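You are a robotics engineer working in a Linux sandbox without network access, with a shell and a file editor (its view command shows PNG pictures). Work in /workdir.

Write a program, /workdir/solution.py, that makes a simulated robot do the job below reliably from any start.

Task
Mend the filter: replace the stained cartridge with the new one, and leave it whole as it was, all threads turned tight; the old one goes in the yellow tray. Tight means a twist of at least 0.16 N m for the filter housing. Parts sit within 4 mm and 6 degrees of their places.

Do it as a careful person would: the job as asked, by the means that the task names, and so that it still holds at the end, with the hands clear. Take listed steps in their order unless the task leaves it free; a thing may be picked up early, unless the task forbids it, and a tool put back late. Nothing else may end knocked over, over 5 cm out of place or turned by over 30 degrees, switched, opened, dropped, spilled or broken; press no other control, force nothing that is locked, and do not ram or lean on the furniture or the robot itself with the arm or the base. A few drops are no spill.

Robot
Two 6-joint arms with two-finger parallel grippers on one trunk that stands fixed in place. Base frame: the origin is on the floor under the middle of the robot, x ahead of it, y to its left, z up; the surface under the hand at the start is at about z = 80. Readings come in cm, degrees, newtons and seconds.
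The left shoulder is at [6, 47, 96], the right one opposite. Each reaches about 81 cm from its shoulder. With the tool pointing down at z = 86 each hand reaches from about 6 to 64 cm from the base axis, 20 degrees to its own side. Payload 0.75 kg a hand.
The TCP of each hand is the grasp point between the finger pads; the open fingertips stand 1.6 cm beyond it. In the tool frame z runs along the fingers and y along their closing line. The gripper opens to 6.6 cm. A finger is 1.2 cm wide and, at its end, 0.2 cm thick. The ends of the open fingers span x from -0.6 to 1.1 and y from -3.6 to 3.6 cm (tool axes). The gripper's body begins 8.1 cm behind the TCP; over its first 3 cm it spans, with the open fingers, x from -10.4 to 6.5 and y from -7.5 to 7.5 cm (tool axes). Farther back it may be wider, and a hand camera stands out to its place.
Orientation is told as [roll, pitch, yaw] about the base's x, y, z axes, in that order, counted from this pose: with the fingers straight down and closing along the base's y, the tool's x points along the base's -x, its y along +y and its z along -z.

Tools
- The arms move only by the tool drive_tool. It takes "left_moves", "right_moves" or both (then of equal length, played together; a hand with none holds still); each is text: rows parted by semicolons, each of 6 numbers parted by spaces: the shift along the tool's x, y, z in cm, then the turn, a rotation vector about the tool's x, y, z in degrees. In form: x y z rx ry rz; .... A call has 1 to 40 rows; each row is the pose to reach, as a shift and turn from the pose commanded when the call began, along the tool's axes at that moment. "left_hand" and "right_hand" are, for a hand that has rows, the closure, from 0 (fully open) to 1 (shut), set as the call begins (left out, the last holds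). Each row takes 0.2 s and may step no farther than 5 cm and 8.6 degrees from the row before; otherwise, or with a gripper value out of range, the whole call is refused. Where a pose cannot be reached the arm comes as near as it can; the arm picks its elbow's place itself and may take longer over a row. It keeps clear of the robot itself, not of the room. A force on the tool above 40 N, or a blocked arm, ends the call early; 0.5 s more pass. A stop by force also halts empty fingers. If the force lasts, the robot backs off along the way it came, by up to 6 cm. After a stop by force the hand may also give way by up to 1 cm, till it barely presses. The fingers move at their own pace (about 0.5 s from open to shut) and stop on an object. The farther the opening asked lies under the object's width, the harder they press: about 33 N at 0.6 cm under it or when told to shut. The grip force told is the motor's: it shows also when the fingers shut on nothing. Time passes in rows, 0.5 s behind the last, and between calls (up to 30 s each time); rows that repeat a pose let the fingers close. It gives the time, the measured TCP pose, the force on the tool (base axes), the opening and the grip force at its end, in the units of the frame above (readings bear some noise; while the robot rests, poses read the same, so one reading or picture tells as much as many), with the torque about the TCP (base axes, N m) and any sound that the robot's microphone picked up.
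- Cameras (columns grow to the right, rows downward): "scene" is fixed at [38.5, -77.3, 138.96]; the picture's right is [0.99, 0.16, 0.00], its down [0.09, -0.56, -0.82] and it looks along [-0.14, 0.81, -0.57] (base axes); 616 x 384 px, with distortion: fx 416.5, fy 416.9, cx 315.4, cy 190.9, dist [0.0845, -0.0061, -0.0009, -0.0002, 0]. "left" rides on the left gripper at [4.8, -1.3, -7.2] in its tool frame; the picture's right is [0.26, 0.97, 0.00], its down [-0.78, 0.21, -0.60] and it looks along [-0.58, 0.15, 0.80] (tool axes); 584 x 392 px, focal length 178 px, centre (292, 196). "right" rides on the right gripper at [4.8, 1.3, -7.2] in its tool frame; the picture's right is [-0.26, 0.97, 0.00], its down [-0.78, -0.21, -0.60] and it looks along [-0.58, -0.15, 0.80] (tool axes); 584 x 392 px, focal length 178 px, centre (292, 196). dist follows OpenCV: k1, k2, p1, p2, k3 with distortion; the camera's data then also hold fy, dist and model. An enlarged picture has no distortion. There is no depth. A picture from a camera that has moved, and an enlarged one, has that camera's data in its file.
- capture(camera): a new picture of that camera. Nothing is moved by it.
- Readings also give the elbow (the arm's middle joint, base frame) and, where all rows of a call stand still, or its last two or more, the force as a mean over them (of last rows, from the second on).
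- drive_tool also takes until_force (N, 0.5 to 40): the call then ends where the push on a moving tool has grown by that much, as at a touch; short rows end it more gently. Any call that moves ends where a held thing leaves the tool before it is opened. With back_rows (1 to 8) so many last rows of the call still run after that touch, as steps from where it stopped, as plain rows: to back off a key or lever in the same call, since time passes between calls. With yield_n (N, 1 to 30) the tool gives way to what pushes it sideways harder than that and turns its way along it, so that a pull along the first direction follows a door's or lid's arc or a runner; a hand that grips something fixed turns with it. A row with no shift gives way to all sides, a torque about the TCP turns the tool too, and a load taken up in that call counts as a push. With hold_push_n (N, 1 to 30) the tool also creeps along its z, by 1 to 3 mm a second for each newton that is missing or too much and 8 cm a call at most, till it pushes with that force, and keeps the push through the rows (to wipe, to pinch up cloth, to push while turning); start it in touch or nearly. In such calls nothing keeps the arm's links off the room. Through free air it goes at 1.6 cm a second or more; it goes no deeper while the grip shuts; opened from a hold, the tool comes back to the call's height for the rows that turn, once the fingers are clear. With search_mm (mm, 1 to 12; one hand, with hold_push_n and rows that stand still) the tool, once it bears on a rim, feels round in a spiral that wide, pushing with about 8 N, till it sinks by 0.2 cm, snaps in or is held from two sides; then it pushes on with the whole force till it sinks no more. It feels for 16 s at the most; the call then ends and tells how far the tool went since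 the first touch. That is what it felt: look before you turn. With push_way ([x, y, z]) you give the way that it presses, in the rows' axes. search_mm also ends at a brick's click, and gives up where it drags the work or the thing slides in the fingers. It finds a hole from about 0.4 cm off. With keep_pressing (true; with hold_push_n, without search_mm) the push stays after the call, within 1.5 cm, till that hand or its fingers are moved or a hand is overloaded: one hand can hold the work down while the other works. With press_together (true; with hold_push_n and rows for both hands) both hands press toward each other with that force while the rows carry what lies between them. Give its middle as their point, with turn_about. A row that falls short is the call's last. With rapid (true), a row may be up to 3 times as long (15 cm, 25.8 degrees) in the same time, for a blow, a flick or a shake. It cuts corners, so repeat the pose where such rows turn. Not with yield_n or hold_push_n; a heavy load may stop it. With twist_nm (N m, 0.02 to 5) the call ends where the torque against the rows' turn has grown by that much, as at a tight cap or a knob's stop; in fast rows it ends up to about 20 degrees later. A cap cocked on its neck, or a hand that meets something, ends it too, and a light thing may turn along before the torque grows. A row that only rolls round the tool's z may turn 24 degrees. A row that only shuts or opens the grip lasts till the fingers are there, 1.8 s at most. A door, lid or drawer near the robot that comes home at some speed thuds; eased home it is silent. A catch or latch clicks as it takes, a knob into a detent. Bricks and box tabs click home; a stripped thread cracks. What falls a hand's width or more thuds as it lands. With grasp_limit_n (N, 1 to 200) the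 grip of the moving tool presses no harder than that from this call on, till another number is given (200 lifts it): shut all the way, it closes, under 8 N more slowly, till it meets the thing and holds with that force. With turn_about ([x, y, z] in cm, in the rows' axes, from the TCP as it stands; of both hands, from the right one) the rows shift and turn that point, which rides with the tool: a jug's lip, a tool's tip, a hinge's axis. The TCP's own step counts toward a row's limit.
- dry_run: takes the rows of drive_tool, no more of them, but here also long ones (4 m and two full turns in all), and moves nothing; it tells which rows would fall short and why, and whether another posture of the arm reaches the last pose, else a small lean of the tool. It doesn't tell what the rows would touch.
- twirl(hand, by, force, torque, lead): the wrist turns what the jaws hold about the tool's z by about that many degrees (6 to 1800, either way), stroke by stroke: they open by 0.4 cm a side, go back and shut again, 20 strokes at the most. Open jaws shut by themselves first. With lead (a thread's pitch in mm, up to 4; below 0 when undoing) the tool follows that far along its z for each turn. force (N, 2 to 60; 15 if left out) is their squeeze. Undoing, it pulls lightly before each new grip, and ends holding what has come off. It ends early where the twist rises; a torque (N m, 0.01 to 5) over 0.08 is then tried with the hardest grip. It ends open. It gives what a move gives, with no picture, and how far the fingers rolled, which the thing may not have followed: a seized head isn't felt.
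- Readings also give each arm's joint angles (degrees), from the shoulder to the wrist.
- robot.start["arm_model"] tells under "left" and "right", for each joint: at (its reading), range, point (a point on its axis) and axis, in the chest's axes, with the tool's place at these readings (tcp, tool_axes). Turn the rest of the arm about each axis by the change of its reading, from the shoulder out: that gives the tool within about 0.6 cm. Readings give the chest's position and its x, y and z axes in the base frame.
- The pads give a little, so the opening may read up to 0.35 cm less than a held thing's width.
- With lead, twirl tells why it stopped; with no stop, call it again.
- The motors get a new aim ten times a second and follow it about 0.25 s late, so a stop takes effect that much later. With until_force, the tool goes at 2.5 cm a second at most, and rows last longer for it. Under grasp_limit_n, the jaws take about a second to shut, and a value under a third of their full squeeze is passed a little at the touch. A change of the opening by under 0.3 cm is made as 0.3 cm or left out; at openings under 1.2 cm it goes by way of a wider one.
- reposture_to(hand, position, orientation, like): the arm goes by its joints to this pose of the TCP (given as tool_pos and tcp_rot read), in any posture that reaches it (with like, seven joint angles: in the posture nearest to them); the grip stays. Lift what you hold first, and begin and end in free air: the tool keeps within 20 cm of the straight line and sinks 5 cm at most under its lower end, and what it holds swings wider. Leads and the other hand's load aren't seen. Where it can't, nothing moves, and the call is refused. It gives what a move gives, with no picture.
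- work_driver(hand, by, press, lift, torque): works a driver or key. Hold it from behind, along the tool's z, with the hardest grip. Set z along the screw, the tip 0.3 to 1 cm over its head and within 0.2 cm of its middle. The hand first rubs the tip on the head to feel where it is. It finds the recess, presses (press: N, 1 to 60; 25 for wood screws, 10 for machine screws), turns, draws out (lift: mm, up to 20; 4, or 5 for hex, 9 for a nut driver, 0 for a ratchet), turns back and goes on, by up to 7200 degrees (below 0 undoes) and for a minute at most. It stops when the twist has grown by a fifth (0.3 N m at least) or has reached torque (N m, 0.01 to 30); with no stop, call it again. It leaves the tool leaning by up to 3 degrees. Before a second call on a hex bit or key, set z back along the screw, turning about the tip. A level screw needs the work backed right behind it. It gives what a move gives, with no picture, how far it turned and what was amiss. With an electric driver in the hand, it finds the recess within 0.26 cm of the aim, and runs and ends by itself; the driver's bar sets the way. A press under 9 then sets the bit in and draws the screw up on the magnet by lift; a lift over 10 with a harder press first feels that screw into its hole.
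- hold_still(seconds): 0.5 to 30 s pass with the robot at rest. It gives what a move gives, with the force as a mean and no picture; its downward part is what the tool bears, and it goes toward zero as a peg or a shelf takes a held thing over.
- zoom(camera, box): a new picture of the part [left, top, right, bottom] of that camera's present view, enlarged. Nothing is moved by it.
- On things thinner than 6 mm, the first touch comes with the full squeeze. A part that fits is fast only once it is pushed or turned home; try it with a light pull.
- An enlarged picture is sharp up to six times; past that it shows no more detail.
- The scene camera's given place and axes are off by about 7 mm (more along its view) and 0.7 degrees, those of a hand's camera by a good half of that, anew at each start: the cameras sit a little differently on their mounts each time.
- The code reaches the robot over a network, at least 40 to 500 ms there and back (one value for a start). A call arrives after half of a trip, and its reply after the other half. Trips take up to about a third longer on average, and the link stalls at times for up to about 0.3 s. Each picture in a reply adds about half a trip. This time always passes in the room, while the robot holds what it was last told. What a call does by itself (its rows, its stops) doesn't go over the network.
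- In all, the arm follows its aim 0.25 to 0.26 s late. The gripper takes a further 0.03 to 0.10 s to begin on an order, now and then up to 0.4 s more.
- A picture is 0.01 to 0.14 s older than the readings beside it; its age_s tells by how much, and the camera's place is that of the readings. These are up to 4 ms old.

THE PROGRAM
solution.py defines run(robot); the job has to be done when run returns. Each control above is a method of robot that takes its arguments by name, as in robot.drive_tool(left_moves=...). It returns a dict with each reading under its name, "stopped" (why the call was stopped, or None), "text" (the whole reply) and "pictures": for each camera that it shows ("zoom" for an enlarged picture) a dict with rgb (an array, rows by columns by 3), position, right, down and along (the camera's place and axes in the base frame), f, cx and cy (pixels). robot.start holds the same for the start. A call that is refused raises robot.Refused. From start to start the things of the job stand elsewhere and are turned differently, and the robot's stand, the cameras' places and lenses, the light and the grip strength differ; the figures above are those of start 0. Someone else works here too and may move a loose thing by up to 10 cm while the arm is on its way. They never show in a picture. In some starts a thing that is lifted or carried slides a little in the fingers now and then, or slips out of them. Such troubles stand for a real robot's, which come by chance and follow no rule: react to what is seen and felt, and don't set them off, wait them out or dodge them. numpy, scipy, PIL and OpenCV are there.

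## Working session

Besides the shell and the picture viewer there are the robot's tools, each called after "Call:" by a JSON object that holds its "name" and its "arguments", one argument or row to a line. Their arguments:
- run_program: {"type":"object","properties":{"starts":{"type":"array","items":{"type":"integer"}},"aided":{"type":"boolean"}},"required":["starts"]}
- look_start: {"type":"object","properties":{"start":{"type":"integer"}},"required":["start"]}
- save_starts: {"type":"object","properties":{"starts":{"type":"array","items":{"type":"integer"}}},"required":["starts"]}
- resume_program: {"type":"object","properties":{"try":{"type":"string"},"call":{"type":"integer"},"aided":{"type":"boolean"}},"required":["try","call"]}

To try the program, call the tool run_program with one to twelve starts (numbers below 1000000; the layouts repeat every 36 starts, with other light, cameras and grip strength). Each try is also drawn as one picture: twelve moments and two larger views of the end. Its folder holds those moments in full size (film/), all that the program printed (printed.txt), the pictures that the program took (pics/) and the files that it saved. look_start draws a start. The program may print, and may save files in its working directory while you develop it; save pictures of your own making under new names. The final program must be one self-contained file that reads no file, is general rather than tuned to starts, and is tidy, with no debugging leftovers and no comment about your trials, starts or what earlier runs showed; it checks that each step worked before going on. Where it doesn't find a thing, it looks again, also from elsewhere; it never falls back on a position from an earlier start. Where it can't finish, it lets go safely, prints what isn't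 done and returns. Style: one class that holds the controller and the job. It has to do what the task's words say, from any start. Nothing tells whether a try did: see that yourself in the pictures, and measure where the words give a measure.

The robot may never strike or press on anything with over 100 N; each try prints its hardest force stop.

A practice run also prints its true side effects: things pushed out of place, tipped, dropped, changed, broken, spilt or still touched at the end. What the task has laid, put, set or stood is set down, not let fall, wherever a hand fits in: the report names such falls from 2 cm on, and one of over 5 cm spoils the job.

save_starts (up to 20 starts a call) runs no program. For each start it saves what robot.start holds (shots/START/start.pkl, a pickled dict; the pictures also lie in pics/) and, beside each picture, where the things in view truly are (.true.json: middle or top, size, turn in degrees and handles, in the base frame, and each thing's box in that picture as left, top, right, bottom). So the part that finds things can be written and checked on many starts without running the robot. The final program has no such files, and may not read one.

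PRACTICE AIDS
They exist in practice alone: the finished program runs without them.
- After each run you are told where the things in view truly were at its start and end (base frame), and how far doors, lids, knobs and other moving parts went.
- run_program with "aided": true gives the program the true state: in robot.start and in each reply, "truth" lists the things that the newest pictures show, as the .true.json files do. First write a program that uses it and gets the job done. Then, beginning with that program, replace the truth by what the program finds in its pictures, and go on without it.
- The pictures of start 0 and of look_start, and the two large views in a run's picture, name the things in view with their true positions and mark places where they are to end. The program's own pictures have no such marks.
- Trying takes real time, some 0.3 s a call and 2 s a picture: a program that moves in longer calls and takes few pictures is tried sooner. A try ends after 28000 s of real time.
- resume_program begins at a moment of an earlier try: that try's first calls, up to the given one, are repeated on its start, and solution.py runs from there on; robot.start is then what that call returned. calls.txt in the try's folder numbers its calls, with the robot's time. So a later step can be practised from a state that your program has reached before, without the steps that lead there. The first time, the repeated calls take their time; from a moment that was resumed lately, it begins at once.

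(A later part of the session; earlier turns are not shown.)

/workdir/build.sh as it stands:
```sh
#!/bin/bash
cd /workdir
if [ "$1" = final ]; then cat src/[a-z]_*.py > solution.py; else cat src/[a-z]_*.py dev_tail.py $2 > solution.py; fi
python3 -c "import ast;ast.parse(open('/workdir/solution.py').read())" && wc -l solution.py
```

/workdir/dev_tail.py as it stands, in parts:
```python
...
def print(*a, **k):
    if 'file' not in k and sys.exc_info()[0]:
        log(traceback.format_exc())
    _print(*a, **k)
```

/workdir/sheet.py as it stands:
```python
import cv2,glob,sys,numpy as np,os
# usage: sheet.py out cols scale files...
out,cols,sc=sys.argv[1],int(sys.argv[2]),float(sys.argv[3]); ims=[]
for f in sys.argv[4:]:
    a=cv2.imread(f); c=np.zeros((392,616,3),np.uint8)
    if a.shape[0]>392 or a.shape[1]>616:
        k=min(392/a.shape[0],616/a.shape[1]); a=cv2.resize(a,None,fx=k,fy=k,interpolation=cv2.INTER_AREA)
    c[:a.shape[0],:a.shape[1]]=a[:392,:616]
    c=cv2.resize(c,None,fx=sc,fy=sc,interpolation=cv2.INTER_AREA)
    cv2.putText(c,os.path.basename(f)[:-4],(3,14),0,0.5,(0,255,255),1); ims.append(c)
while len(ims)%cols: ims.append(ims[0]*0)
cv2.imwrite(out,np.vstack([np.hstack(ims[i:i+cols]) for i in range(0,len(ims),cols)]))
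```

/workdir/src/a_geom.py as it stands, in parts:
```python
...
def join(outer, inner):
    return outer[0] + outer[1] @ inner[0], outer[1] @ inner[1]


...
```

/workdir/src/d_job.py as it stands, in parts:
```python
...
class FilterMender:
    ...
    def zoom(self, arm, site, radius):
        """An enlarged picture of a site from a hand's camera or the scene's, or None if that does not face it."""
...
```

View /tmp/s2.png

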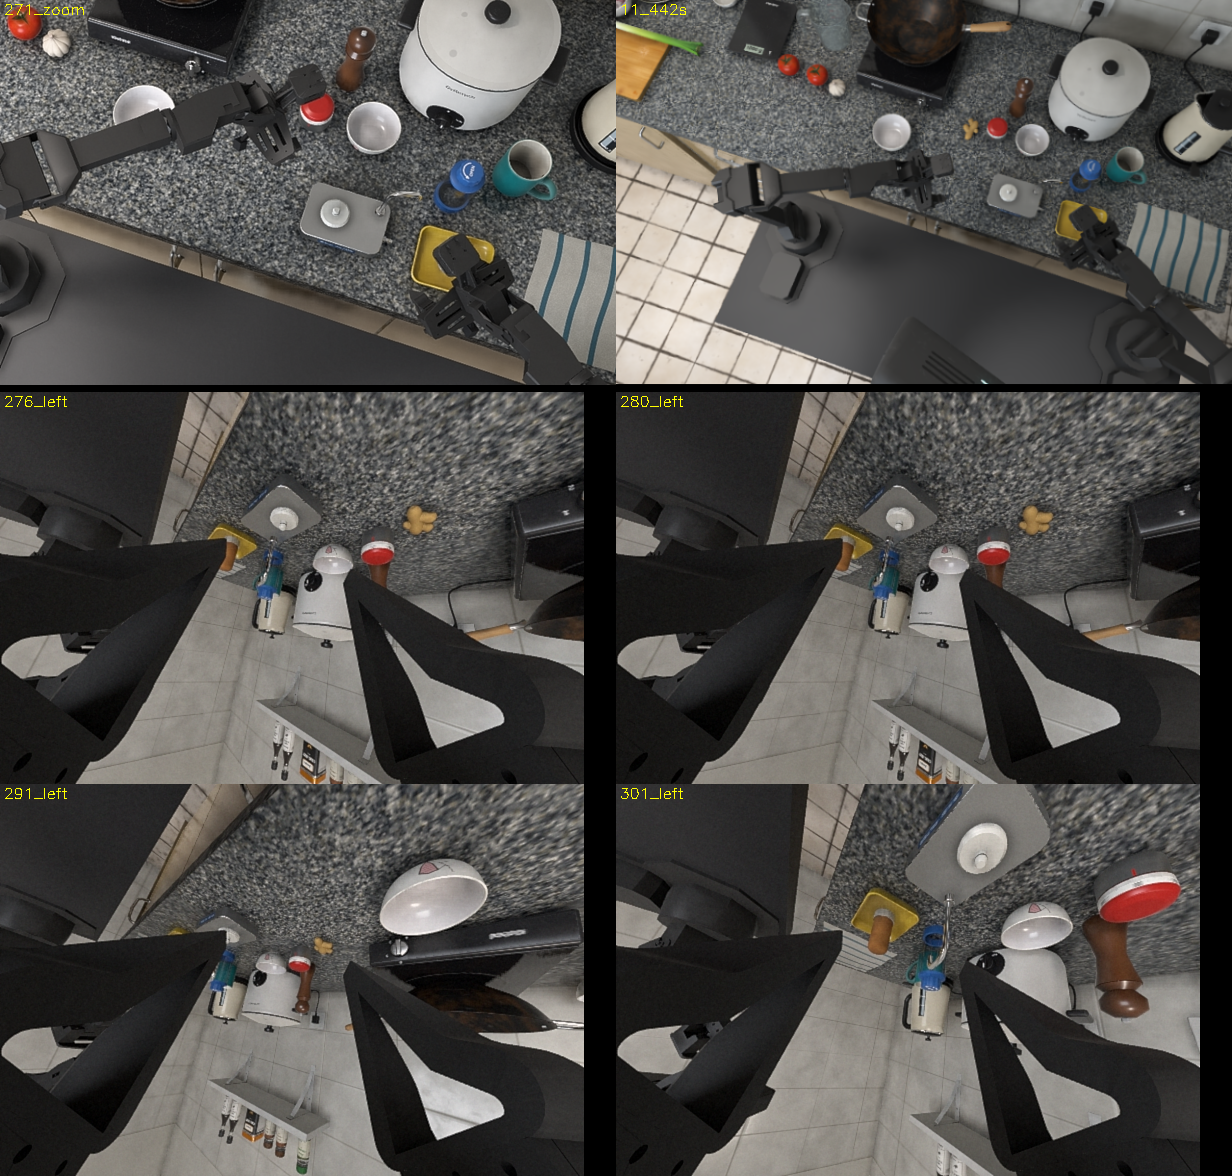

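```bash
cd /workdir
cat > solution.py <<'EOF'
def run(robot):
    print(robot.start['text'][:900])
    for k in range(7):
        r = robot.zoom(camera='scene', box=[200, 90, 460, 290])
        print(k, r.get('clock'), [(t.get('name'), t.get('middle')) for t in r.get('truth', []) if 'new' in str(t.get('name'))])
    print(robot.hold_still(seconds=1)['text'][-500:])
EOF
sed -n 1,200p src/b_shape.py | grep -n "def make_parts" -A32; grep -n "HEADROOM\|CARRY_HEIGHT\|SPIGOT_TOP\|BASE_POSTS\|TRAVEL_HEIGHT\|^ROOM" src/a_geom.py src/b_shape.py src/c_arm.py; grep -n "def glide" -A22 src/c_arm.py
```

```text
28:def make_parts():
29-    """The parts of the job. Each has its origin under its middle; the plate's is at the foot of the boss."""
30-    candle = lathe((2.05, 1.2), *[(2.05 * np.cos(a), 8.05 + 1.15 * np.sin(a)) for a in np.radians(range(0, 91, 10))])
31-    candle_marks = [(z, 1.2, 2.7) for z in (2.0, 4.0, 6.0, 7.6)]
32-    candle_sizes = dict(grip=5.4, depth=PAD_DEPTH, shoulder=9.2, width=4.0, rest=1.2)
33-    housing = [lathe((3.06, 0), (3.06, 1.9)), lathe((2.96, 10.95), (2.96, 11.6), (2.2, 11.8)),
34-               lathe((2.1, 11.8), (2.1, 13.7), (1.9, 14))]
35-    end_cap = lathe((2.18, 0), (2.18, 1.2))
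36-    tray = np.r_[slab((-5.8, 5.8), (-4.55, 4.55), 1.5, 0.0), slab((-6.75, 6.75), (-5.5, 5.5), 1.8, 2.15)]
37-    standing = [1.5, 1.5, 0.5, 0.01, 0.01, 0.01]
38-    return (
39-        make_part('housing', 'blue', housing, [(1.0, 2.5, 3.8), (11.3, 2.0, 3.6), (13.0, 1.2, 3.6)], standing,
40-                  grip=10.6, depth=-0.9, shoulder=11.8, width=5.75, rest=0.0),
41-        make_part('stained cartridge', 'brown', [candle], candle_marks, standing, **candle_sizes),
42-        make_part('new cartridge', 'white', [end_cap, candle], candle_marks, standing, **candle_sizes),
43-        make_part('tray', 'yellow', [tray], [(1.5, 4.0, 8.5)], [1.5, 1.5, 0.01, 0.01, 0.01, 20]),
44-        make_part('boss', 'white', [lathe((2.6, 0), (2.6, 1.0), (2.5, 1.2))], [], [1.5, 1.5] + [0.01] * 4, rest=0.0),
45-        make_part('plate', 'white', [slab((-5.2, 5.2), (-9.5, 5.5), 1.2, 0.0)], [], [0.01] * 5 + [20]))
46-
47-
48-def along(part, share):
49-    """The point on a part's axis at a share of its height."""
50-    return part.pose[0] + share * part.top * part.pose[1][:, 2]
51-
52-
53-def summit(part):
54-    return (part.pose[0] + part.points @ part.pose[1].T)[:, 2].max()
55-
56-
57-def on_seat(part):
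58-    return upright(part.pose) and -0.5 < part.pose[0][2] - PLATE_TOP - part.rest < 1.2
59-
60-
src/a_geom.py:26:SPIGOT_TOP = COUNTER + 5.8
src/a_geom.py:33:BASE_POSTS = np.array([[0.0, 0.0, 2.6, SPIGOT_TOP], [0.0, 0.0, 6.0, PLATE_TOP], [0.0, -4.3, 6.0, PLATE_TOP],
src/a_geom.py:37:ROOM = 2.5
src/a_geom.py:38:HEADROOM = 3.2
src/a_geom.py:40:CARRY_HEIGHT = COUNTER + 17.0
src/a_geom.py:41:TRAVEL_HEIGHT = COUNTER + 21.0
src/c_arm.py:160:    poses = [(np.r_[pose[0][:2], TRAVEL_HEIGHT], turn(-more * across) @ pose[1]) for more in (0, 10, -10, 20, -20, 30)]
170:def glide(arm, start, end, pace=1.0):
171-    """Poses from one to another; the hand's heading never passes behind it."""
172-    first, last = (heading_and_lean(rot, bearing(arm, pos))[0] for pos, rot in (start, end))
173-    shift, yaw = end[0] - start[0], (last - first) * UP
174-    tip = turn_vector(turn(-yaw) @ end[1] @ start[1].T)
175-    length = max(np.linalg.norm(shift) / 3.0, np.linalg.norm(yaw + tip) / 6.0) / pace
176-    return [(start[0] + share * shift, turn(share * yaw) @ turn(share * tip) @ start[1]) for share in eased(length)]
```

Call:
{"name": "resume_program", "arguments": {
  "try": "041_start14404",
  "call": 227,
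  "aided": true
}}

```text
start 14404: the program ran to its end; ended at 394 s after 8 calls; force stops 0; side effects: none; picture: runs/042_start14404/film.png
truly, at the start (base frame, cm): cartridge middle [41.1, 7.5, 84.6], turned -52.0 degrees; filter housing middle [36.5, -5.0, 90.0], turned -90.0 degrees; stained cartridge middle [36.5, -5.0, 88.8], turned -90.0 degrees; scrap top [35.0, -27.5, 80.4], turned -88.0 degrees; yellow tray middle [35.0, -27.5, 81.1], turned -88.0 degrees; water filter base middle [36.5, -8.8, 87.0], turned -90.0 degrees; rice cooker heat dial middle [59.3, -18.8, 85.2], turned to 210.0 degrees (shut 210.0, open 0.0); mug middle [54.0, -36.0, 84.7], turned -120.0 degrees; small sauce bowl middle [54.5, -7.0, 82.5], turned -120.0 degrees; rice cooker lid middle [72.3, -20.2, 101.5], turned -96.0 degrees; pepper mill's head middle [65.0, 0.0, 94.7], turned to 0.0 degrees (shut 0.0, open 360.0); dial middle [55.0, 4.0, 84.8], turned to 0.0 degrees (shut 0.0, open 355.0); kitchen timer middle [55.0, 4.0, 81.7], turned -100.0 degrees; small rice bowl middle [43.2, 34.0, 82.8], turned -100.0 degrees; rice cooker middle [72.3, -20.2, 89.5], turned -96.0 degrees; pepper mill middle [65.0, 0.0, 86.1], turned -90.0 degrees
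truly, at the end (base frame, cm): filter housing middle [47.6, -24.5, 87.0], turned 0.0 degrees; stained cartridge middle [35.1, -27.4, 85.0], turned -140.0 degrees; scrap top [35.0, -27.5, 80.4], turned -88.0 degrees; dial middle [55.0, 4.0, 84.8], turned to 0.0 degrees (shut 0.0, open 355.0); yellow tray middle [35.0, -27.5, 81.1], turned -88.0 degrees; kitchen timer middle [55.0, 4.0, 81.7], turned -100.0 degrees; ginger root middle [53.5, 12.0, 81.1], turned -10.0 degrees; water filter base middle [36.5, -8.8, 87.0], turned -90.0 degrees; pepper mill's head middle [65.0, 0.0, 94.7], turned to 0.0 degrees (shut 0.0, open 360.0); small sauce bowl middle [54.5, -7.0, 82.5], turned -120.0 degrees; pepper mill middle [65.0, 0.0, 86.1], turned -90.0 degrees; induction plate heat dial middle [56.4, 29.0, 83.7], turned to 210.0 degrees (shut 210.0, open 0.0); small rice bowl middle [43.2, 34.0, 82.8], turned -100.0 degrees; rice cooker heat dial middle [59.3, -18.8, 85.2], turned to 210.0 degrees (shut 210.0, open 0.0); mug middle [54.0, -36.0, 84.7], turned -120.0 degrees; striped tea towel middle [36.1, -54.7, 80.1], its own corners [[24.8, -41.2, 80.1], [24.4, -67.0, 80.1], [46.6, -67.7, 80.3], [47.1, -42.0, 80.1]], 100% lying open
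truly, parts that move: rice cooker heat dial turns from 210 (shut) to 0 (open) degrees: 210 at the start, 210 to 210 on the way, 210 at the end; pepper mill's head turns from 0 (shut) to 360 (open) degrees: 0 at the start, 0 to 0 on the way, 0 at the end; dial turns from 0 (shut) to 355 (open) degrees: 0 at the start, 0 to 0 on the way, 0 at the end; induction plate heat dial turns from 210 (shut) to 0 (open) degrees: 210 at the start, 210 to 210 on the way, 210 at the end; kettle lid turns from 0 (shut) to 82 (open) degrees: -0 at the start, -0 to -0 on the way, -0 at the end; kettle switch turns from 0 (shut) to 14 (open) degrees: 0 at the start, 0 to 0 on the way, 0 at the end
clock: 390.9
left_tool_pos: [41.04, 7.99, 102.47]
left_tcp_rot: [-3.0, -26.0, -44.6]
left_force: [-0.1, -0.1, -0.4]
left_ft_torque: [0.05, 0.03, 0.02]
left_gripper_width: 6.56
left_grasp_force: 0.1
left_joint angles: [47.4, 15.6, 0.0, 79.9, 2.1, 58.5, 1.3]
left_elbow: [15.32, 36.79, 123.3]
right_tool_pos: [24.68, -22.22, 101.56]
right_tcp_rot: [5.2, -32.9, 47.7]
right_force: [-0.5, -0.9, 0.2]
right_ft_torque: [-0.02, -0.02, -0.02]
right_gripper_width: 6.6
right_grasp_force: 0.1
right_joint angles: [50.7, -28.4, 0.0, 131.8, 5.2, 43.7, -1.3]
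right_elbow: [0.27, -54.03, 125.21]
left joints allow a turn about the tool's z of: [170.0, -170.0]
chest position: [0.0, -0.01, 95.99]
chest axes: [[1.0, 0.0, 0.0], [0.0, 1.0, 0.0], [0.0, 0.0, 1.0]]
heard: thud
0 None []
1 None []
2 None []
3 None []
4 None []
5 None []
6 None []
 [47.4, 15.6, 0.0, 79.9, 2.1, 58.3, 1.3]
left_elbow: [15.32, 36.79, 123.3]
right_tool_pos: [24.68, -22.22, 101.56]
right_tcp_rot: [5.2, -32.9, 47.7]
right_force: [-0.3, 0.1, 0.6]
right_mean force: [-0.13, -0.22, 0.38]
right_ft_torque: [0.01, 0.02, 0.02]
right_gripper_width: 6.6
right_grasp_force: 0.1
right_joint angles: [50.7, -28.4, 0.0, 131.8, 5.2, 43.7, -1.3]
right_elbow: [0.27, -54.03, 125.21]
chest position: [0.0, -0.01, 95.99]
chest axes: [[1.0, 0.0, 0.0], [0.0, 1.0, 0.0], [0.0, 0.0, 1.0]]
```

```bash
cd /workdir && ./build.sh final >/dev/null; cmp solution.py old/solution_040.py && echo restored; P=runs/042_start14404/pics; ls $P | tail -12; python sheet.py /tmp/s1.png 3 0.7 $(ls $P/*zoom.png | tail -7 | head -6)
```

```text
restored
267_zoom.json
267_zoom.png
268_zoom.json
268_zoom.png
269_zoom.json
269_zoom.png
270_zoom.json
270_zoom.png
271_zoom.json
271_zoom.png
272_zoom.json
272_zoom.png
```

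View /tmp/s1.png

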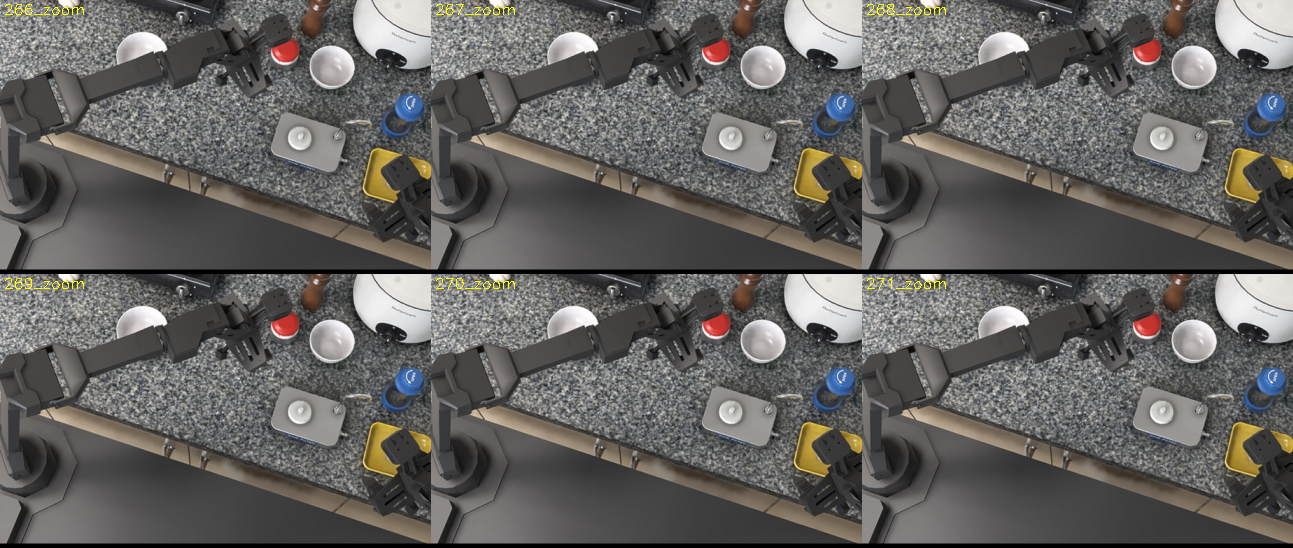

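```bash
cd /workdir && cat > solution.py <<'EOF'
def run(robot):
    t = robot.start['text']
    print(robot.start['stopped'], [l for l in t.split('\n') if l.startswith(('clock', 'left_tool', 'left_tcp', 'left_gripper', 'heard'))])
    for k in range(9):
        r = robot.zoom(camera='scene', box=[200, 90, 460, 290])
        print(k, [(t.get('name'), t.get('middle')) for t in r.get('truth', []) if t.get('name') == 'cartridge'])
    print(robot.hold_still(seconds=1)['text'][-60:])
EOF
```

```text
(no output)
```

Call:
{"name": "resume_program", "arguments": {
  "try": "041_start14404",
  "call": 225,
  "aided": true
}}

```text
start 14404: the program ran to its end; ended at 392 s after 10 calls; force stops 0; side effects: none; picture: runs/043_start14404/film.png
truly, at the start (base frame, cm): cartridge middle [41.1, 7.5, 84.6], turned -52.0 degrees; filter housing middle [36.5, -5.0, 90.0], turned -90.0 degrees; stained cartridge middle [36.5, -5.0, 88.8], turned -90.0 degrees; scrap top [35.0, -27.5, 80.4], turned -88.0 degrees; yellow tray middle [35.0, -27.5, 81.1], turned -88.0 degrees; water filter base middle [36.5, -8.8, 87.0], turned -90.0 degrees; rice cooker heat dial middle [59.3, -18.8, 85.2], turned to 210.0 degrees (shut 210.0, open 0.0); mug middle [54.0, -36.0, 84.7], turned -120.0 degrees; small sauce bowl middle [54.5, -7.0, 82.5], turned -120.0 degrees; rice cooker lid middle [72.3, -20.2, 101.5], turned -96.0 degrees; pepper mill's head middle [65.0, 0.0, 94.7], turned to 0.0 degrees (shut 0.0, open 360.0); dial middle [55.0, 4.0, 84.8], turned to 0.0 degrees (shut 0.0, open 355.0); kitchen timer middle [55.0, 4.0, 81.7], turned -100.0 degrees; small rice bowl middle [43.2, 34.0, 82.8], turned -100.0 degrees; rice cooker middle [72.3,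 -20.2, 89.5], turned -96.0 degrees; pepper mill middle [65.0, 0.0, 86.1], turned -90.0 degrees
truly, at the end (base frame, cm): filter housing middle [47.6, -24.5, 87.0], turned 0.0 degrees; stained cartridge middle [35.1, -27.4, 85.0], turned -140.0 degrees; scrap top [35.0, -27.5, 80.4], turned -88.0 degrees; dial middle [55.0, 4.0, 84.8], turned to 0.0 degrees (shut 0.0, open 355.0); ginger root middle [53.5, 12.0, 81.1], turned -10.0 degrees; kitchen timer middle [55.0, 4.0, 81.7], turned -100.0 degrees; water filter base middle [36.5, -8.8, 87.0], turned -90.0 degrees; small sauce bowl middle [54.5, -7.0, 82.5], turned -120.0 degrees; yellow tray middle [35.0, -27.5, 81.1], turned -88.0 degrees; pepper mill's head middle [65.0, 0.0, 94.7], turned to 0.0 degrees (shut 0.0, open 360.0); pepper mill middle [65.0, 0.0, 86.1], turned -90.0 degrees; induction plate heat dial middle [56.4, 29.0, 83.7], turned to 210.0 degrees (shut 210.0, open 0.0); small rice bowl middle [43.2, 34.0, 82.8], turned -100.0 degrees; rice cooker heat dial middle [59.3, -18.8, 85.2], turned to 210.0 degrees (shut 210.0, open 0.0); mug middle [54.0, -36.0, 84.7], turned -120.0 degrees; striped tea towel middle [36.1, -54.7, 80.1], its own corners [[24.8, -41.2, 80.1], [24.4, -67.0, 80.1], [46.6, -67.7, 80.3], [47.1, -42.0, 80.1]], 100% lying open
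truly, parts that move: rice cooker heat dial turns from 210 (shut) to 0 (open) degrees: 210 at the start, 210 to 210 on the way, 210 at the end; pepper mill's head turns from 0 (shut) to 360 (open) degrees: 0 at the start, 0 to 0 on the way, 0 at the end; dial turns from 0 (shut) to 355 (open) degrees: 0 at the start, 0 to 0 on the way, 0 at the end; induction plate heat dial turns from 210 (shut) to 0 (open) degrees: 210 at the start, 210 to 210 on the way, 210 at the end; kettle lid turns from 0 (shut) to 82 (open) degrees: -0 at the start, -0 to -0 on the way, -0 at the end; kettle switch turns from 0 (shut) to 14 (open) degrees: 0 at the start, 0 to 0 on the way, 0 at the end
stopped in row 6 (left hand): the held thing left the tool; the commanded pose is now the measured one ['clock: 387.6', 'left_tool_pos: [41.1, 7.97, 94.89]', 'left_tcp_rot: [-2.8, -24.3, -44.7]', 'left_gripper_width: 0.0']
0 [('cartridge', None)]
1 [('cartridge', None)]
2 [('cartridge', None)]
3 [('cartridge', None)]
4 [('cartridge', None)]
5 [('cartridge', None)]
6 [('cartridge', None)]
7 [('cartridge', None)]
8 [('cartridge', None)]
st axes: [[1.0, 0.0, 0.0], [0.0, 1.0, 0.0], [0.0, 0.0, 1.0]]
```

```bash
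cd /workdir && ./build.sh final >/dev/null; cmp solution.py old/solution_040.py && echo restored; P=runs/043_start14404/pics; python sheet.py /tmp/s1.png 3 0.7 $(ls $P/*zoom.png | tail -9)
```

```text
restored
```

View /tmp/s1.png

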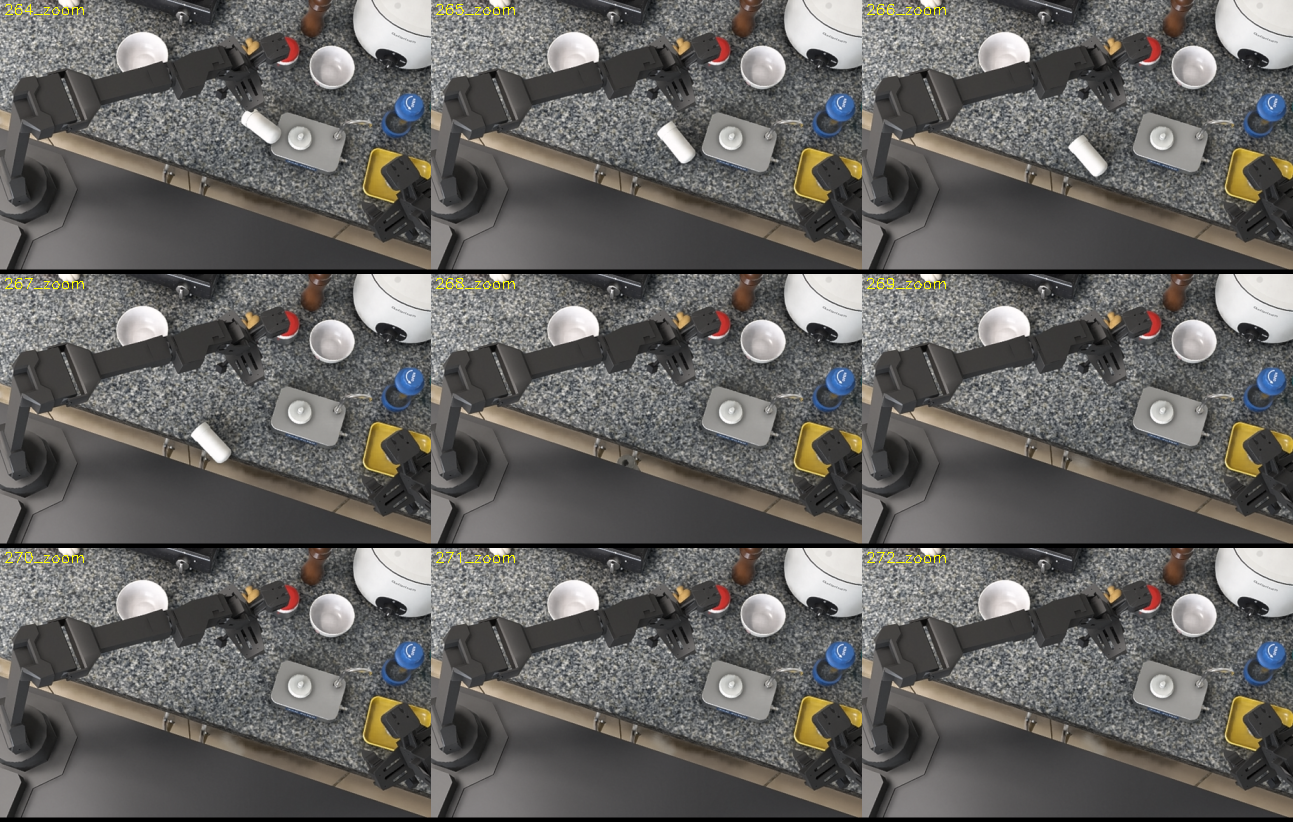

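```bash
cd /workdir
head -3 runs/041_start14404/calls.txt; sed -n 1,60p src/a_geom.py; cat src/c_arm.py | sed -n 95,200p; grep -l "left the tool" runs/0[23]*/*.txt runs/04*/*.txt 2>/dev/null | head -20
```

```text
1 0.8 s reposture_to
2 1.8 s reposture_to
3 6.8 s drive_tool
"""Replace the cartridge of a counter-top water filter with two light, compliant arms."""
from contextlib import suppress
from itertools import product
from types import SimpleNamespace

import cv2
import numpy as np
from scipy.optimize import least_squares
from scipy.spatial.transform import Rotation

# Lengths are in cm and angles in degrees. A pose is a pair (position, rotation matrix).
COUNTER = 80.0
UP = np.array([0.0, 0.0, 1.0])
MIDDLE = np.array([40.0, 0.0, COUNTER])
TOOL_DOWN = np.diag([-1.0, 1.0, -1.0])
UPRIGHT = np.eye(3)
OPEN = 6.6
PAD_DEPTH = 0.7

# A lying part is taken at a share of its length, with a grip (side, lean); the first four can stand it up.
SIDE_GRIP = 0.55
SIDE_GRIPS = [(1, -35), (1, -22), (-1, 45), (-1, 25), (1, 0), (-1, 0), (1, 25), (1, 45)]

# The filter: its heights, its thread, and its base as upright posts (x, y, radius, top) in the plate's frame.
PLATE_TOP = COUNTER + 3.0
SPIGOT_TOP = COUNTER + 5.8
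TRAY_FLOOR = COUNTER + 0.4
KNOB = 13.1
KNOB_WIDTH = 4.1
THREAD_PITCH = 0.3
THREAD_LENGTH = 0.6
TIGHT = 0.44  # N m as read from the motors, whose friction is in it
BASE_POSTS = np.array([[0.0, 0.0, 2.6, SPIGOT_TOP], [0.0, 0.0, 6.0, PLATE_TOP], [0.0, -4.3, 6.0, PLATE_TOP],
                       *[[x, y, 1.0, COUNTER + 14.1] for x, y in ((3.0, -7.5), (3.5, -10.0), (4.0, -12.5))]])

# Moving about: the room kept round a carried part and under it, in case it slides, and the heights that clear things.
ROOM = 2.5
HEADROOM = 3.2
CLUTTER_TOP = COUNTER + 10.0
CARRY_HEIGHT = COUNTER + 17.0
TRAVEL_HEIGHT = COUNTER + 21.0

# The joints that move, a first guess of how far each trails its aim going down and going up, and its doubt.
JOINTS = [0, 1, 3, 4, 5, 6]
LAG = np.array([[-0.24, -1.5, -1.1, -0.16, -0.14, -0.3], [0.24, -0.2, -0.1, 0.16, 0.14, 0.3]])
LAG_DOUBT = np.array([0.17, 0.8, 0.6, 0.2, 0.2, 0.2])
BENT_ELBOW = 30.0
JOINT_GRAIN = np.array([0.06, 0.08, 0.1, 0.2, 0.2, 0.3])

# A part counts as found where the shares of its outline that two views show add up to PROOF. Where it was last seen
# less will do, but not for the boss: the plate's round corners look much like it.
PROOF = 1.05
PROOF_IN_PLACE = 0.75
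PROOF_OF_BOSS = 1.25

# The chart is a top view of the counter's grain; its rows run along x, its columns along y.
CELL = 0.125
CHART_ORIGIN = np.array([18.0, -55.0])
CHART_SHAPE = (496, 920)

    pos, rot = off_chart(arm, pose)
    span = wrist(arm, (pos, rot)) - arm.shoulder
    reach = np.linalg.norm(span)
    slope = np.arcsin(span[2] / reach) - np.arccos(min(1.0, (reach ** 2 + fore ** 2 - upper ** 2) / (2 * reach * fore)))
    outward = rot[:2, 2] @ unit(span[:2])
    ahead = np.cos(slope) * outward + np.sin(slope) * rot[2, 2]
    below = np.sin(slope) * outward - np.cos(slope) * rot[2, 2]
    return max(0.0, (reach - upper - fore + 2.8) / 2, (22 - reach) / 4, (0.55 - below) / 0.25, (-0.3 - ahead) / 0.2)


def finger(width, side, along=(0.0, 1.0)):
    """Corners of a finger in the tool's frame, at shares of the way from its tip to its root."""
    return np.array([[x, side * (width / 2 + y), 1.6 - 6.6 * t] for t in along
                     for x in (-0.6 - 1.4 * t, 1.1 + 1.2 * t) for y in (0.0, 0.3 + 3.7 * t)])


FINGERS = np.concatenate([finger(OPEN, side, np.linspace(0, 1, 6)) for side in (-1, 1)])
PALM = np.array(list(product(np.linspace(-10.4, 6.5, 7), np.linspace(-7.5, 7.5, 6), (-8.1, -11.1))))


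def distances(points, posts):
    """How far each point is, seen from above, from each upright post (x, y, radius and top)."""
    return np.linalg.norm(points[:, None, :2] - posts[:, :2], axis=-1) - posts[:, 2]


def clearance(points, posts):
    return np.maximum(distances(points, posts), points[:, 2:] - posts[:, 3]).min(initial=10.0)


def effort(arm, pose, posts, rise):
    """How unwelcome a pose is, with the one by rise above it: by strain, by the hand's turn and by lack of room."""
    stretch = max(strain(arm, pose), strain(arm, raised(pose, rise)))
    ahead = bearing(arm, pose[0])
    aside = abs(heading_and_lean(pose[1], ahead)[0] - ahead)
    posts = posts[distances(pose[0][None], posts)[0] < 19]
    fingers, palm = (pose[0] + points @ pose[1].T for points in (FINGERS, PALM))
    rooms = clearance(fingers, posts), min(clearance(palm, posts), palm[:, 2].min() - COUNTER)
    return (15 * stretch ** 2 + 1000 * max(0, stretch - 1) + aside / 10 + 30 * max(0, aside - 122)
            + sum(10 * max(0, 3 - room) ** 2 + 100 * max(0, -room) for room in rooms))


def gripping(point, heading, lean, depth=PAD_DEPTH):
    """The tool's pose with a point between the fingers, by depth beyond the TCP."""
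    rot = leaning(heading, lean)
    return point - depth * rot[:, 2], rot


def side_grip(part, pose, side, lean):
    """The tool's pose across a part that lies in a pose, heading toward its top (side 1) or its foot (side -1)."""
    axis = pose[1][:, 2]
    return gripping(pose[0] + SIDE_GRIP * part.top * axis, np.degrees(np.arctan2(side * axis[1], side * axis[0])), lean)


def heading_and_lean(rot, near=0.0):
    heading = np.degrees(np.arctan2(-rot[0, 1], rot[1, 1]))
    return near + (heading - near + 180) % 360 - 180, np.degrees(np.arctan2(-rot[2, 0], -rot[2, 2]))


def bearing(arm, point):
    return np.degrees(np.arctan2(point[1] - arm.shoulder[1], point[0] - arm.shoulder[0]))


def overhead(arm, pose):
    """A pose at travelling height above another, leaning a little more or less if the reach needs that."""
    across = turn([0, 0, bearing(arm, pose[0])])[:, 1]
    poses = [(np.r_[pose[0][:2], TRAVEL_HEIGHT], turn(-more * across) @ pose[1]) for more in (0, 10, -10, 20, -20, 30)]
    return min(poses, key=lambda pose: max(strain(arm, pose), 0.9))


def eased(length):
    """Shares of a way, row by row, that starts and ends gently; length is in rows at full speed."""
    count = int(np.ceil(length * np.pi / 2)) + 1
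    return 0.5 - 0.5 * np.cos(np.pi * np.arange(1, count + 1) / count)


def glide(arm, start, end, pace=1.0):
    """Poses from one to another; the hand's heading never passes behind it."""
    first, last = (heading_and_lean(rot, bearing(arm, pos))[0] for pos, rot in (start, end))
    shift, yaw = end[0] - start[0], (last - first) * UP
    tip = turn_vector(turn(-yaw) @ end[1] @ start[1].T)
    length = max(np.linalg.norm(shift) / 3.0, np.linalg.norm(yaw + tip) / 6.0) / pace
    return [(start[0] + share * shift, turn(share * yaw) @ turn(share * tip) @ start[1]) for share in eased(length)]
runs/020_start4/log.txt
runs/021_start3/log.txt
runs/021_start8/log.txt
runs/022_start4/log.txt
runs/023_start12/log.txt
runs/023_start3/log.txt
runs/032_start17/log.txt
runs/033_start120/log.txt
runs/036_start13/log.txt
runs/041_start14404/printed.txt
runs/043_start14404/printed.txt
```

```bash
cd /workdir && for r in 023_start12 023_start3 032_start17 033_start120 036_start13; do echo "== $r"; grep -n -B3 -A5 "left the tool" runs/$r/log.txt | cut -c1-170 | head -12; done; ls -d runs/0{23,31,32,33,39,40,41}_* | wc -l
```

```text
== 023_start12
97-[167 t297]   go l [41.79 10.73 90.11] [-116.   45.] n 1 err [-0.   -0.   -0.01] 0.20 F [-1.6, -0.1, 0.3]
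98-[168 t298]   jaws 1.0 3.98 33.0 moved [ 0.04 -0.02  0.04] F [-1.3, 0.6, 0.2] T [-0.07, -0.01, 0.02]
99-[170 t301]     dr l [41.83 10.7  91.13] err [ 0.07  0.06 -0.59] [0.33 0.06 0.08] F [4.5, -3.2, -1.9] T [0.04, -0.11, 0.03] w 3.98 tw 0.03
100:  !! STOP 173 stopped in row 7 (left hand): the held thing left the tool; the commanded pose is now the measured one
101-[174 t308]   jaws 0.0 6.56 0.0 moved [-0.   -0.    0.01] F [0.3, 0.0, -0.7] T [0.02, -0.02, 0.04]
102-[176 t311]   go l [ 41.79  10.76 101.5 ] [-116.   45.] n 2 err [-0.12  0.04  0.75] 0.78 F [-1.7, 0.5, -1.9]
103-[178 t311]   fix l [-0.11 -0.02  0.08] [ 0.05  0.08 -0.02] sp 0.03
104-[179 t311] m20 stained cartridge NONE [41.55 10.47 84.09] ax [-0. -0.] [0.77 0.  ] T [41.5, 10.0] z84.2 yaw-80.0 tilt0
105-[181 t311]   fix l [ 0.01 -0.02  0.04] [ 0.02 -0.04 -0.01] sp 0.03
== 023_start3
131-[218 t402]     dr l [38.16 29.83 87.13] err [ 0.36 -0.17  0.29] [-0.36 -0.67  0.01] F [0.6, -1.0, -1.3] T [0.06, 0.06, -0.02] w 3.97 tw 0.02
132-[221 t405]   fix l [-0.04 -0.02 -0.04] [ 0.06 -0.09  0.07] sp 0.04
133-[222 t405] m26 new cartridge OK [38.2  29.76 97.13] ax [-0.41  0.59] [0.55 0.75 0.48] T [38.4, 29.8] z97.1 yaw-128.0 tilt1
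134:  !! STOP 223 stopped in row 16 (left hand): the held thing left the tool; the commanded pose is now the measured one
135-  !! 223 heard: thud
136-[224 t413]   jaws 0.0 6.57 0.1 moved [-0.06 -0.01 -0.  ] F [-0.3, -0.3, 0.8] T [0.04, 0.02, 0.03]
137-[226 t413]   fix l [ 0.02  0.03 -0.04] [-0.04  0.06  0.05] sp 0.02
138-[228 t413] m27 new cartridge NONE [38.36 29.98 80.21] ax [ 0. -0.] [0.11 0.14 0.1 ] T [34.2, 25.7] z79.2 yaw-154.0 tilt91
139-[230 t413]   fix l [ 0.01 -0.01 -0.01] [-0.02  0.01  0.01] sp 0.03
== 032_start17
130-[206 t398]     dr l [43.29  8.67 86.91] err [-0.09  0.08 -0.81] [0.56 0.6  0.  ] F [1.6, -2.6, -1.5] T [0.06, 0.05, 0.04] w 4.0 tw -0.02
131-[209 t400]   fix l [-0.04  0.01  0.04] [ 0.15  0.16 -0.04] sp 0.01
132-[210 t400] m26 new cartridge OK [43.29  8.67 82.74] ax [ 0.75 -0.97] [0.52 0.96 0.78] T [43.7, 8.6] z82.7 yaw154.0 tilt1
133:  !! STOP 211 stopped in row 6 (left hand): the held thing left the tool; the commanded pose is now the measured one
134-[212 t405]   jaws 0.0 6.6 0.1 moved [ 0.02 -0.    0.02] F [-0.3, 0.0, 0.7] T [0.01, -0.05, 0.02]
135-[213 t408]   go l [ 43.07   8.73 101.  ] [-31.  24.] n 1 err [-0.02 -0.12  0.94] 1.18 F [0.4, -0.1, -0.5]
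136-[215 t408]   fix l [ 0.01 -0.01  0.01] [-0.   -0.04 -0.01] sp 0.02
137-[217 t408] m27 new cartridge OK [43.55  9.33 79.89] ax [-0. -0.] [0.92 1.   0.84] T [43.9, 9.3] z80.0 yaw165.0 tilt0
138-[217 t408] == choose new cartridge left 25 [36.1  -4.94 84.2 ]
== 033_start120
133-[225 t428]   fix l [-0.   -0.02 -0.  ] [0.01 0.27 0.11] sp 0.01
134-[226 t428] m26 new cartridge OK [44.4  27.59 83.84] ax [ 0.17 -0.29] [0.   1.   0.72] T [44.1, 27.5] z83.8 yaw-12.0 tilt0
135-[227 t432]   go l [44.48 27.44 94.44] [-77.   0.] n 1 err [-0.05  0.09  0.19] 0.21 F [-0.7, -0.7, -0.9]
136:  !! STOP 228 stopped in row 7 (left hand): the held thing left the tool; the commanded pose is now the measured one
137-[229 t436]   jaws 0.0 6.6 0.1 moved [-0.01  0.1  -0.02] F [-0.6, 1.3, 0.1] T [-0.01, 0.0, -0.01]
138-[231 t439]   go l [ 42.6   16.66 101.  ] [-58.   0.] n 2 err [ 0.01 -0.07  0.92] 1.14 F [-0.5, 0.9, -1.4]
139-[233 t439]   fix l [ 0.06 -0.06  0.04] [-0.02  0.07  0.03] sp 0.02
140-[235 t439] m27 new cartridge NONE [44.79 27.52 79.96] ax [ 0. -0.] [0.   0.1  0.04] T [49.6, 26.0] z78.9 yaw-59.0 tilt91
141-[237 t439]   fix l [0.01 0.02 0.02] [-0.03 -0.03  0.01] sp 0.02
== 036_start13
183-[275 t473]   fix l [ 0.   -0.06 -0.03] [-0.24  0.05 -0.13] sp 0.01
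184-[276 t473] m38 new cartridge OK [36.46 15.17 83.19] ax [ 0.19 -0.66] [0.81 0.93 0.  ] T [36.9, 15.5] z83.2 yaw-19.0 tilt0
185-== fake base [-1.37 -3.98  0.  ]
186:  !! STOP 277 stopped in row 6 (left hand): the held thing left the tool; the commanded pose is now the measured one
187-[278 t479]   go l [36.58 15.26 94.16] [-97.  30.] n 1 err [ 0.05 -0.05  0.23] 0.27 F [0.2, -0.4, -1.6]
188-[279 t480]     dr l [36.58 15.26 94.04] err [0.1  0.01 0.28] [-0.09 -0.29  0.25] F [1.0, 0.6, -1.7] T [-0.02, 0.06, -0.05] w 0.0 tw 0.01
189-[280 t482]     dr l [36.58 15.26 93.69] err [ 0.19 -0.11  0.65] [-0.53 -0.78  0.24] F [0.4, -0.3, -1.4] T [-0.01, 0.03, -0.02] w 0.0 tw 0.00
190-[282 t484]   jaws 0.0 6.6 0.0 moved [ 0.04 -0.08  0.14] F [0.7, -0.5, -1.1] T [-0.01, 0.04, -0.03]
191-[283 t486]   go l [ 36.9   15.04 101.  ] [-96.  31.] n 1 err [ 0.05 -0.15  0.83] 1.27 F [0.7, -0.5, 0.6]
50
```

```bash
cd /workdir && cat > x_probe.py <<'EOF'
import numpy as np
from scipy.spatial.transform import Rotation
LIMIT = 8
def run(robot):
    r = robot.start
    print(r['left_gripper_width'], r['left_tool_pos'])
    rot = Rotation.from_euler('xyz', r['left_tcp_rot'], degrees=True).as_matrix() @ np.diag([-1., 1, -1])
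    up = rot[2]
    def rows(h, n):
        s = 0.5 - 0.5*np.cos(np.pi*np.arange(1, n+1)/n)
        return '; '.join('%.3f %.3f %.3f 0 0 0' % tuple(up*h*k) for k in list(s)+[1, 1])
    r = robot.drive_tool(left_moves='0 0 0 0 0 0', left_hand=1.0, grasp_limit_n=LIMIT)
    print(r['left_gripper_width'], r['left_grasp_force'])
    for h, n in ((1, 3), (2.9, 5), (5.8, 5), (-5.8, 5), (5.8, 5)):
        r = robot.drive_tool(left_moves=rows(h, n))
        print(h, r['clock'], r['stopped'], r['left_tool_pos'], r['left_gripper_width'], r['left_grasp_force'])
        robot.zoom(camera='scene', box=[200, 90, 460, 290])
        if r['stopped']:
            break
    for k in range(3):
        robot.zoom(camera='scene', box=[200, 90, 460, 290])
    robot.hold_still(seconds=2)
    robot.zoom(camera='scene', box=[200, 90, 460, 290])
EOF
cp x_probe.py solution.py
```

```text
(no output)
```

Call:
{"name": "resume_program", "arguments": {
  "try": "041_start14404",
  "call": 217
}}

```text
start 14404: the program ran to its end; ended at 394 s after 14 calls; force stops 0; side effects: wf candle on the floor; picture: runs/044_start14404/film.png
truly, at the start (base frame, cm): cartridge middle [41.1, 7.5, 84.6], turned -52.0 degrees; filter housing middle [36.5, -5.0, 90.0], turned -90.0 degrees; stained cartridge middle [36.5, -5.0, 88.8], turned -90.0 degrees; scrap top [35.0, -27.5, 80.4], turned -88.0 degrees; yellow tray middle [35.0, -27.5, 81.1], turned -88.0 degrees; water filter base middle [36.5, -8.8, 87.0], turned -90.0 degrees; rice cooker heat dial middle [59.3, -18.8, 85.2], turned to 210.0 degrees (shut 210.0, open 0.0); mug middle [54.0, -36.0, 84.7], turned -120.0 degrees; small sauce bowl middle [54.5, -7.0, 82.5], turned -120.0 degrees; rice cooker lid middle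 [72.3, -20.2, 101.5], turned -96.0 degrees; pepper mill's head middle [65.0, 0.0, 94.7], turned to 0.0 degrees (shut 0.0, open 360.0); dial middle [55.0, 4.0, 84.8], turned to 0.0 degrees (shut 0.0, open 355.0); kitchen timer middle [55.0, 4.0, 81.7], turned -100.0 degrees; small rice bowl middle [43.2, 34.0, 82.8], turned -100.0 degrees; rice cooker middle [72.3, -20.2, 89.5], turned -96.0 degrees; pepper mill middle [65.0, 0.0, 86.1], turned -90.0 degrees
truly, at the end (base frame, cm): filter housing middle [47.6, -24.5, 87.0], turned 0.0 degrees; stained cartridge middle [35.1, -27.4, 85.0], turned -140.0 degrees; scrap top [35.0, -27.5, 80.4], turned -88.0 degrees; dial middle [55.0, 4.0, 84.8], turned to 0.0 degrees (shut 0.0, open 355.0); ginger root middle [53.5, 12.0, 81.1], turned -10.0 degrees; kitchen timer middle [55.0, 4.0, 81.7], turned -100.0 degrees; water filter base middle [36.5, -8.8, 87.0], turned -90.0 degrees; small sauce bowl middle [54.5, -7.0, 82.5], turned -120.0 degrees; yellow tray middle [35.0, -27.5, 81.1], turned -88.0 degrees; pepper mill's head middle [65.0, 0.0, 94.7], turned to 0.0 degrees (shut 0.0, open 360.0); pepper mill middle [65.0, 0.0, 86.1], turned -90.0 degrees; induction plate heat dial middle [56.4, 29.0, 83.7], turned to 210.0 degrees (shut 210.0, open 0.0); small rice bowl middle [43.2, 34.0, 82.8], turned -100.0 degrees; rice cooker heat dial middle [59.3, -18.8, 85.2], turned to 210.0 degrees (shut 210.0, open 0.0); mug middle [54.0, -36.0, 84.7], turned -120.0 degrees; striped tea towel middle [36.1, -54.7, 80.1], its own corners [[24.8, -41.2, 80.1], [24.4, -67.0, 80.1], [46.6, -67.7, 80.3], [47.1, -42.0, 80.1]], 100% lying open
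truly, parts that move: rice cooker heat dial turns from 210 (shut) to 0 (open) degrees: 210 at the start, 210 to 210 on the way, 210 at the end; pepper mill's head turns from 0 (shut) to 360 (open) degrees: 0 at the start, 0 to 0 on the way, 0 at the end; dial turns from 0 (shut) to 355 (open) degrees: 0 at the start, 0 to 0 on the way, 0 at the end; induction plate heat dial turns from 210 (shut) to 0 (open) degrees: 210 at the start, 210 to 210 on the way, 210 at the end; kettle lid turns from 0 (shut) to 82 (open) degrees: -0 at the start, -0 to -0 on the way, -0 at the end; kettle switch turns from 0 (shut) to 14 (open) degrees: 0 at the start, 0 to 0 on the way, 0 at the end
6.6 [41.21, 8.14, 86.07]
4.05 6.7
1 382.6 None [40.99, 8.35, 86.07] 4.05 6.7
2.9 384.9 None [40.98, 8.34, 88.64] 4.05 6.2
5.8 387.2 None [40.99, 8.3, 94.53] 4.05 6.2
-5.8 390.2 stopped in row 5 (left hand): the held thing left the tool; the commanded pose is now the measured one [41.33, 7.93, 90.99] 1.19 0.0
```

```bash
cd /workdir && ./build.sh final >/dev/null; cmp solution.py old/solution_040.py && echo restored; P=runs/044_start14404/pics; python sheet.py /tmp/s1.png 3 0.5 $(ls $P/*zoom.png | tail -6)
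```

```text
restored
```

View /tmp/s1.png

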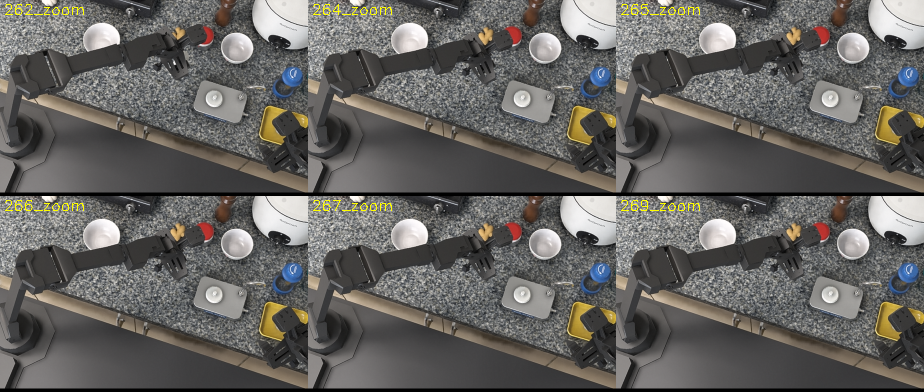

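```bash
cd /workdir
cmp solution.py old/solution_040.py && echo final-in-place
```

```text
final-in-place
```

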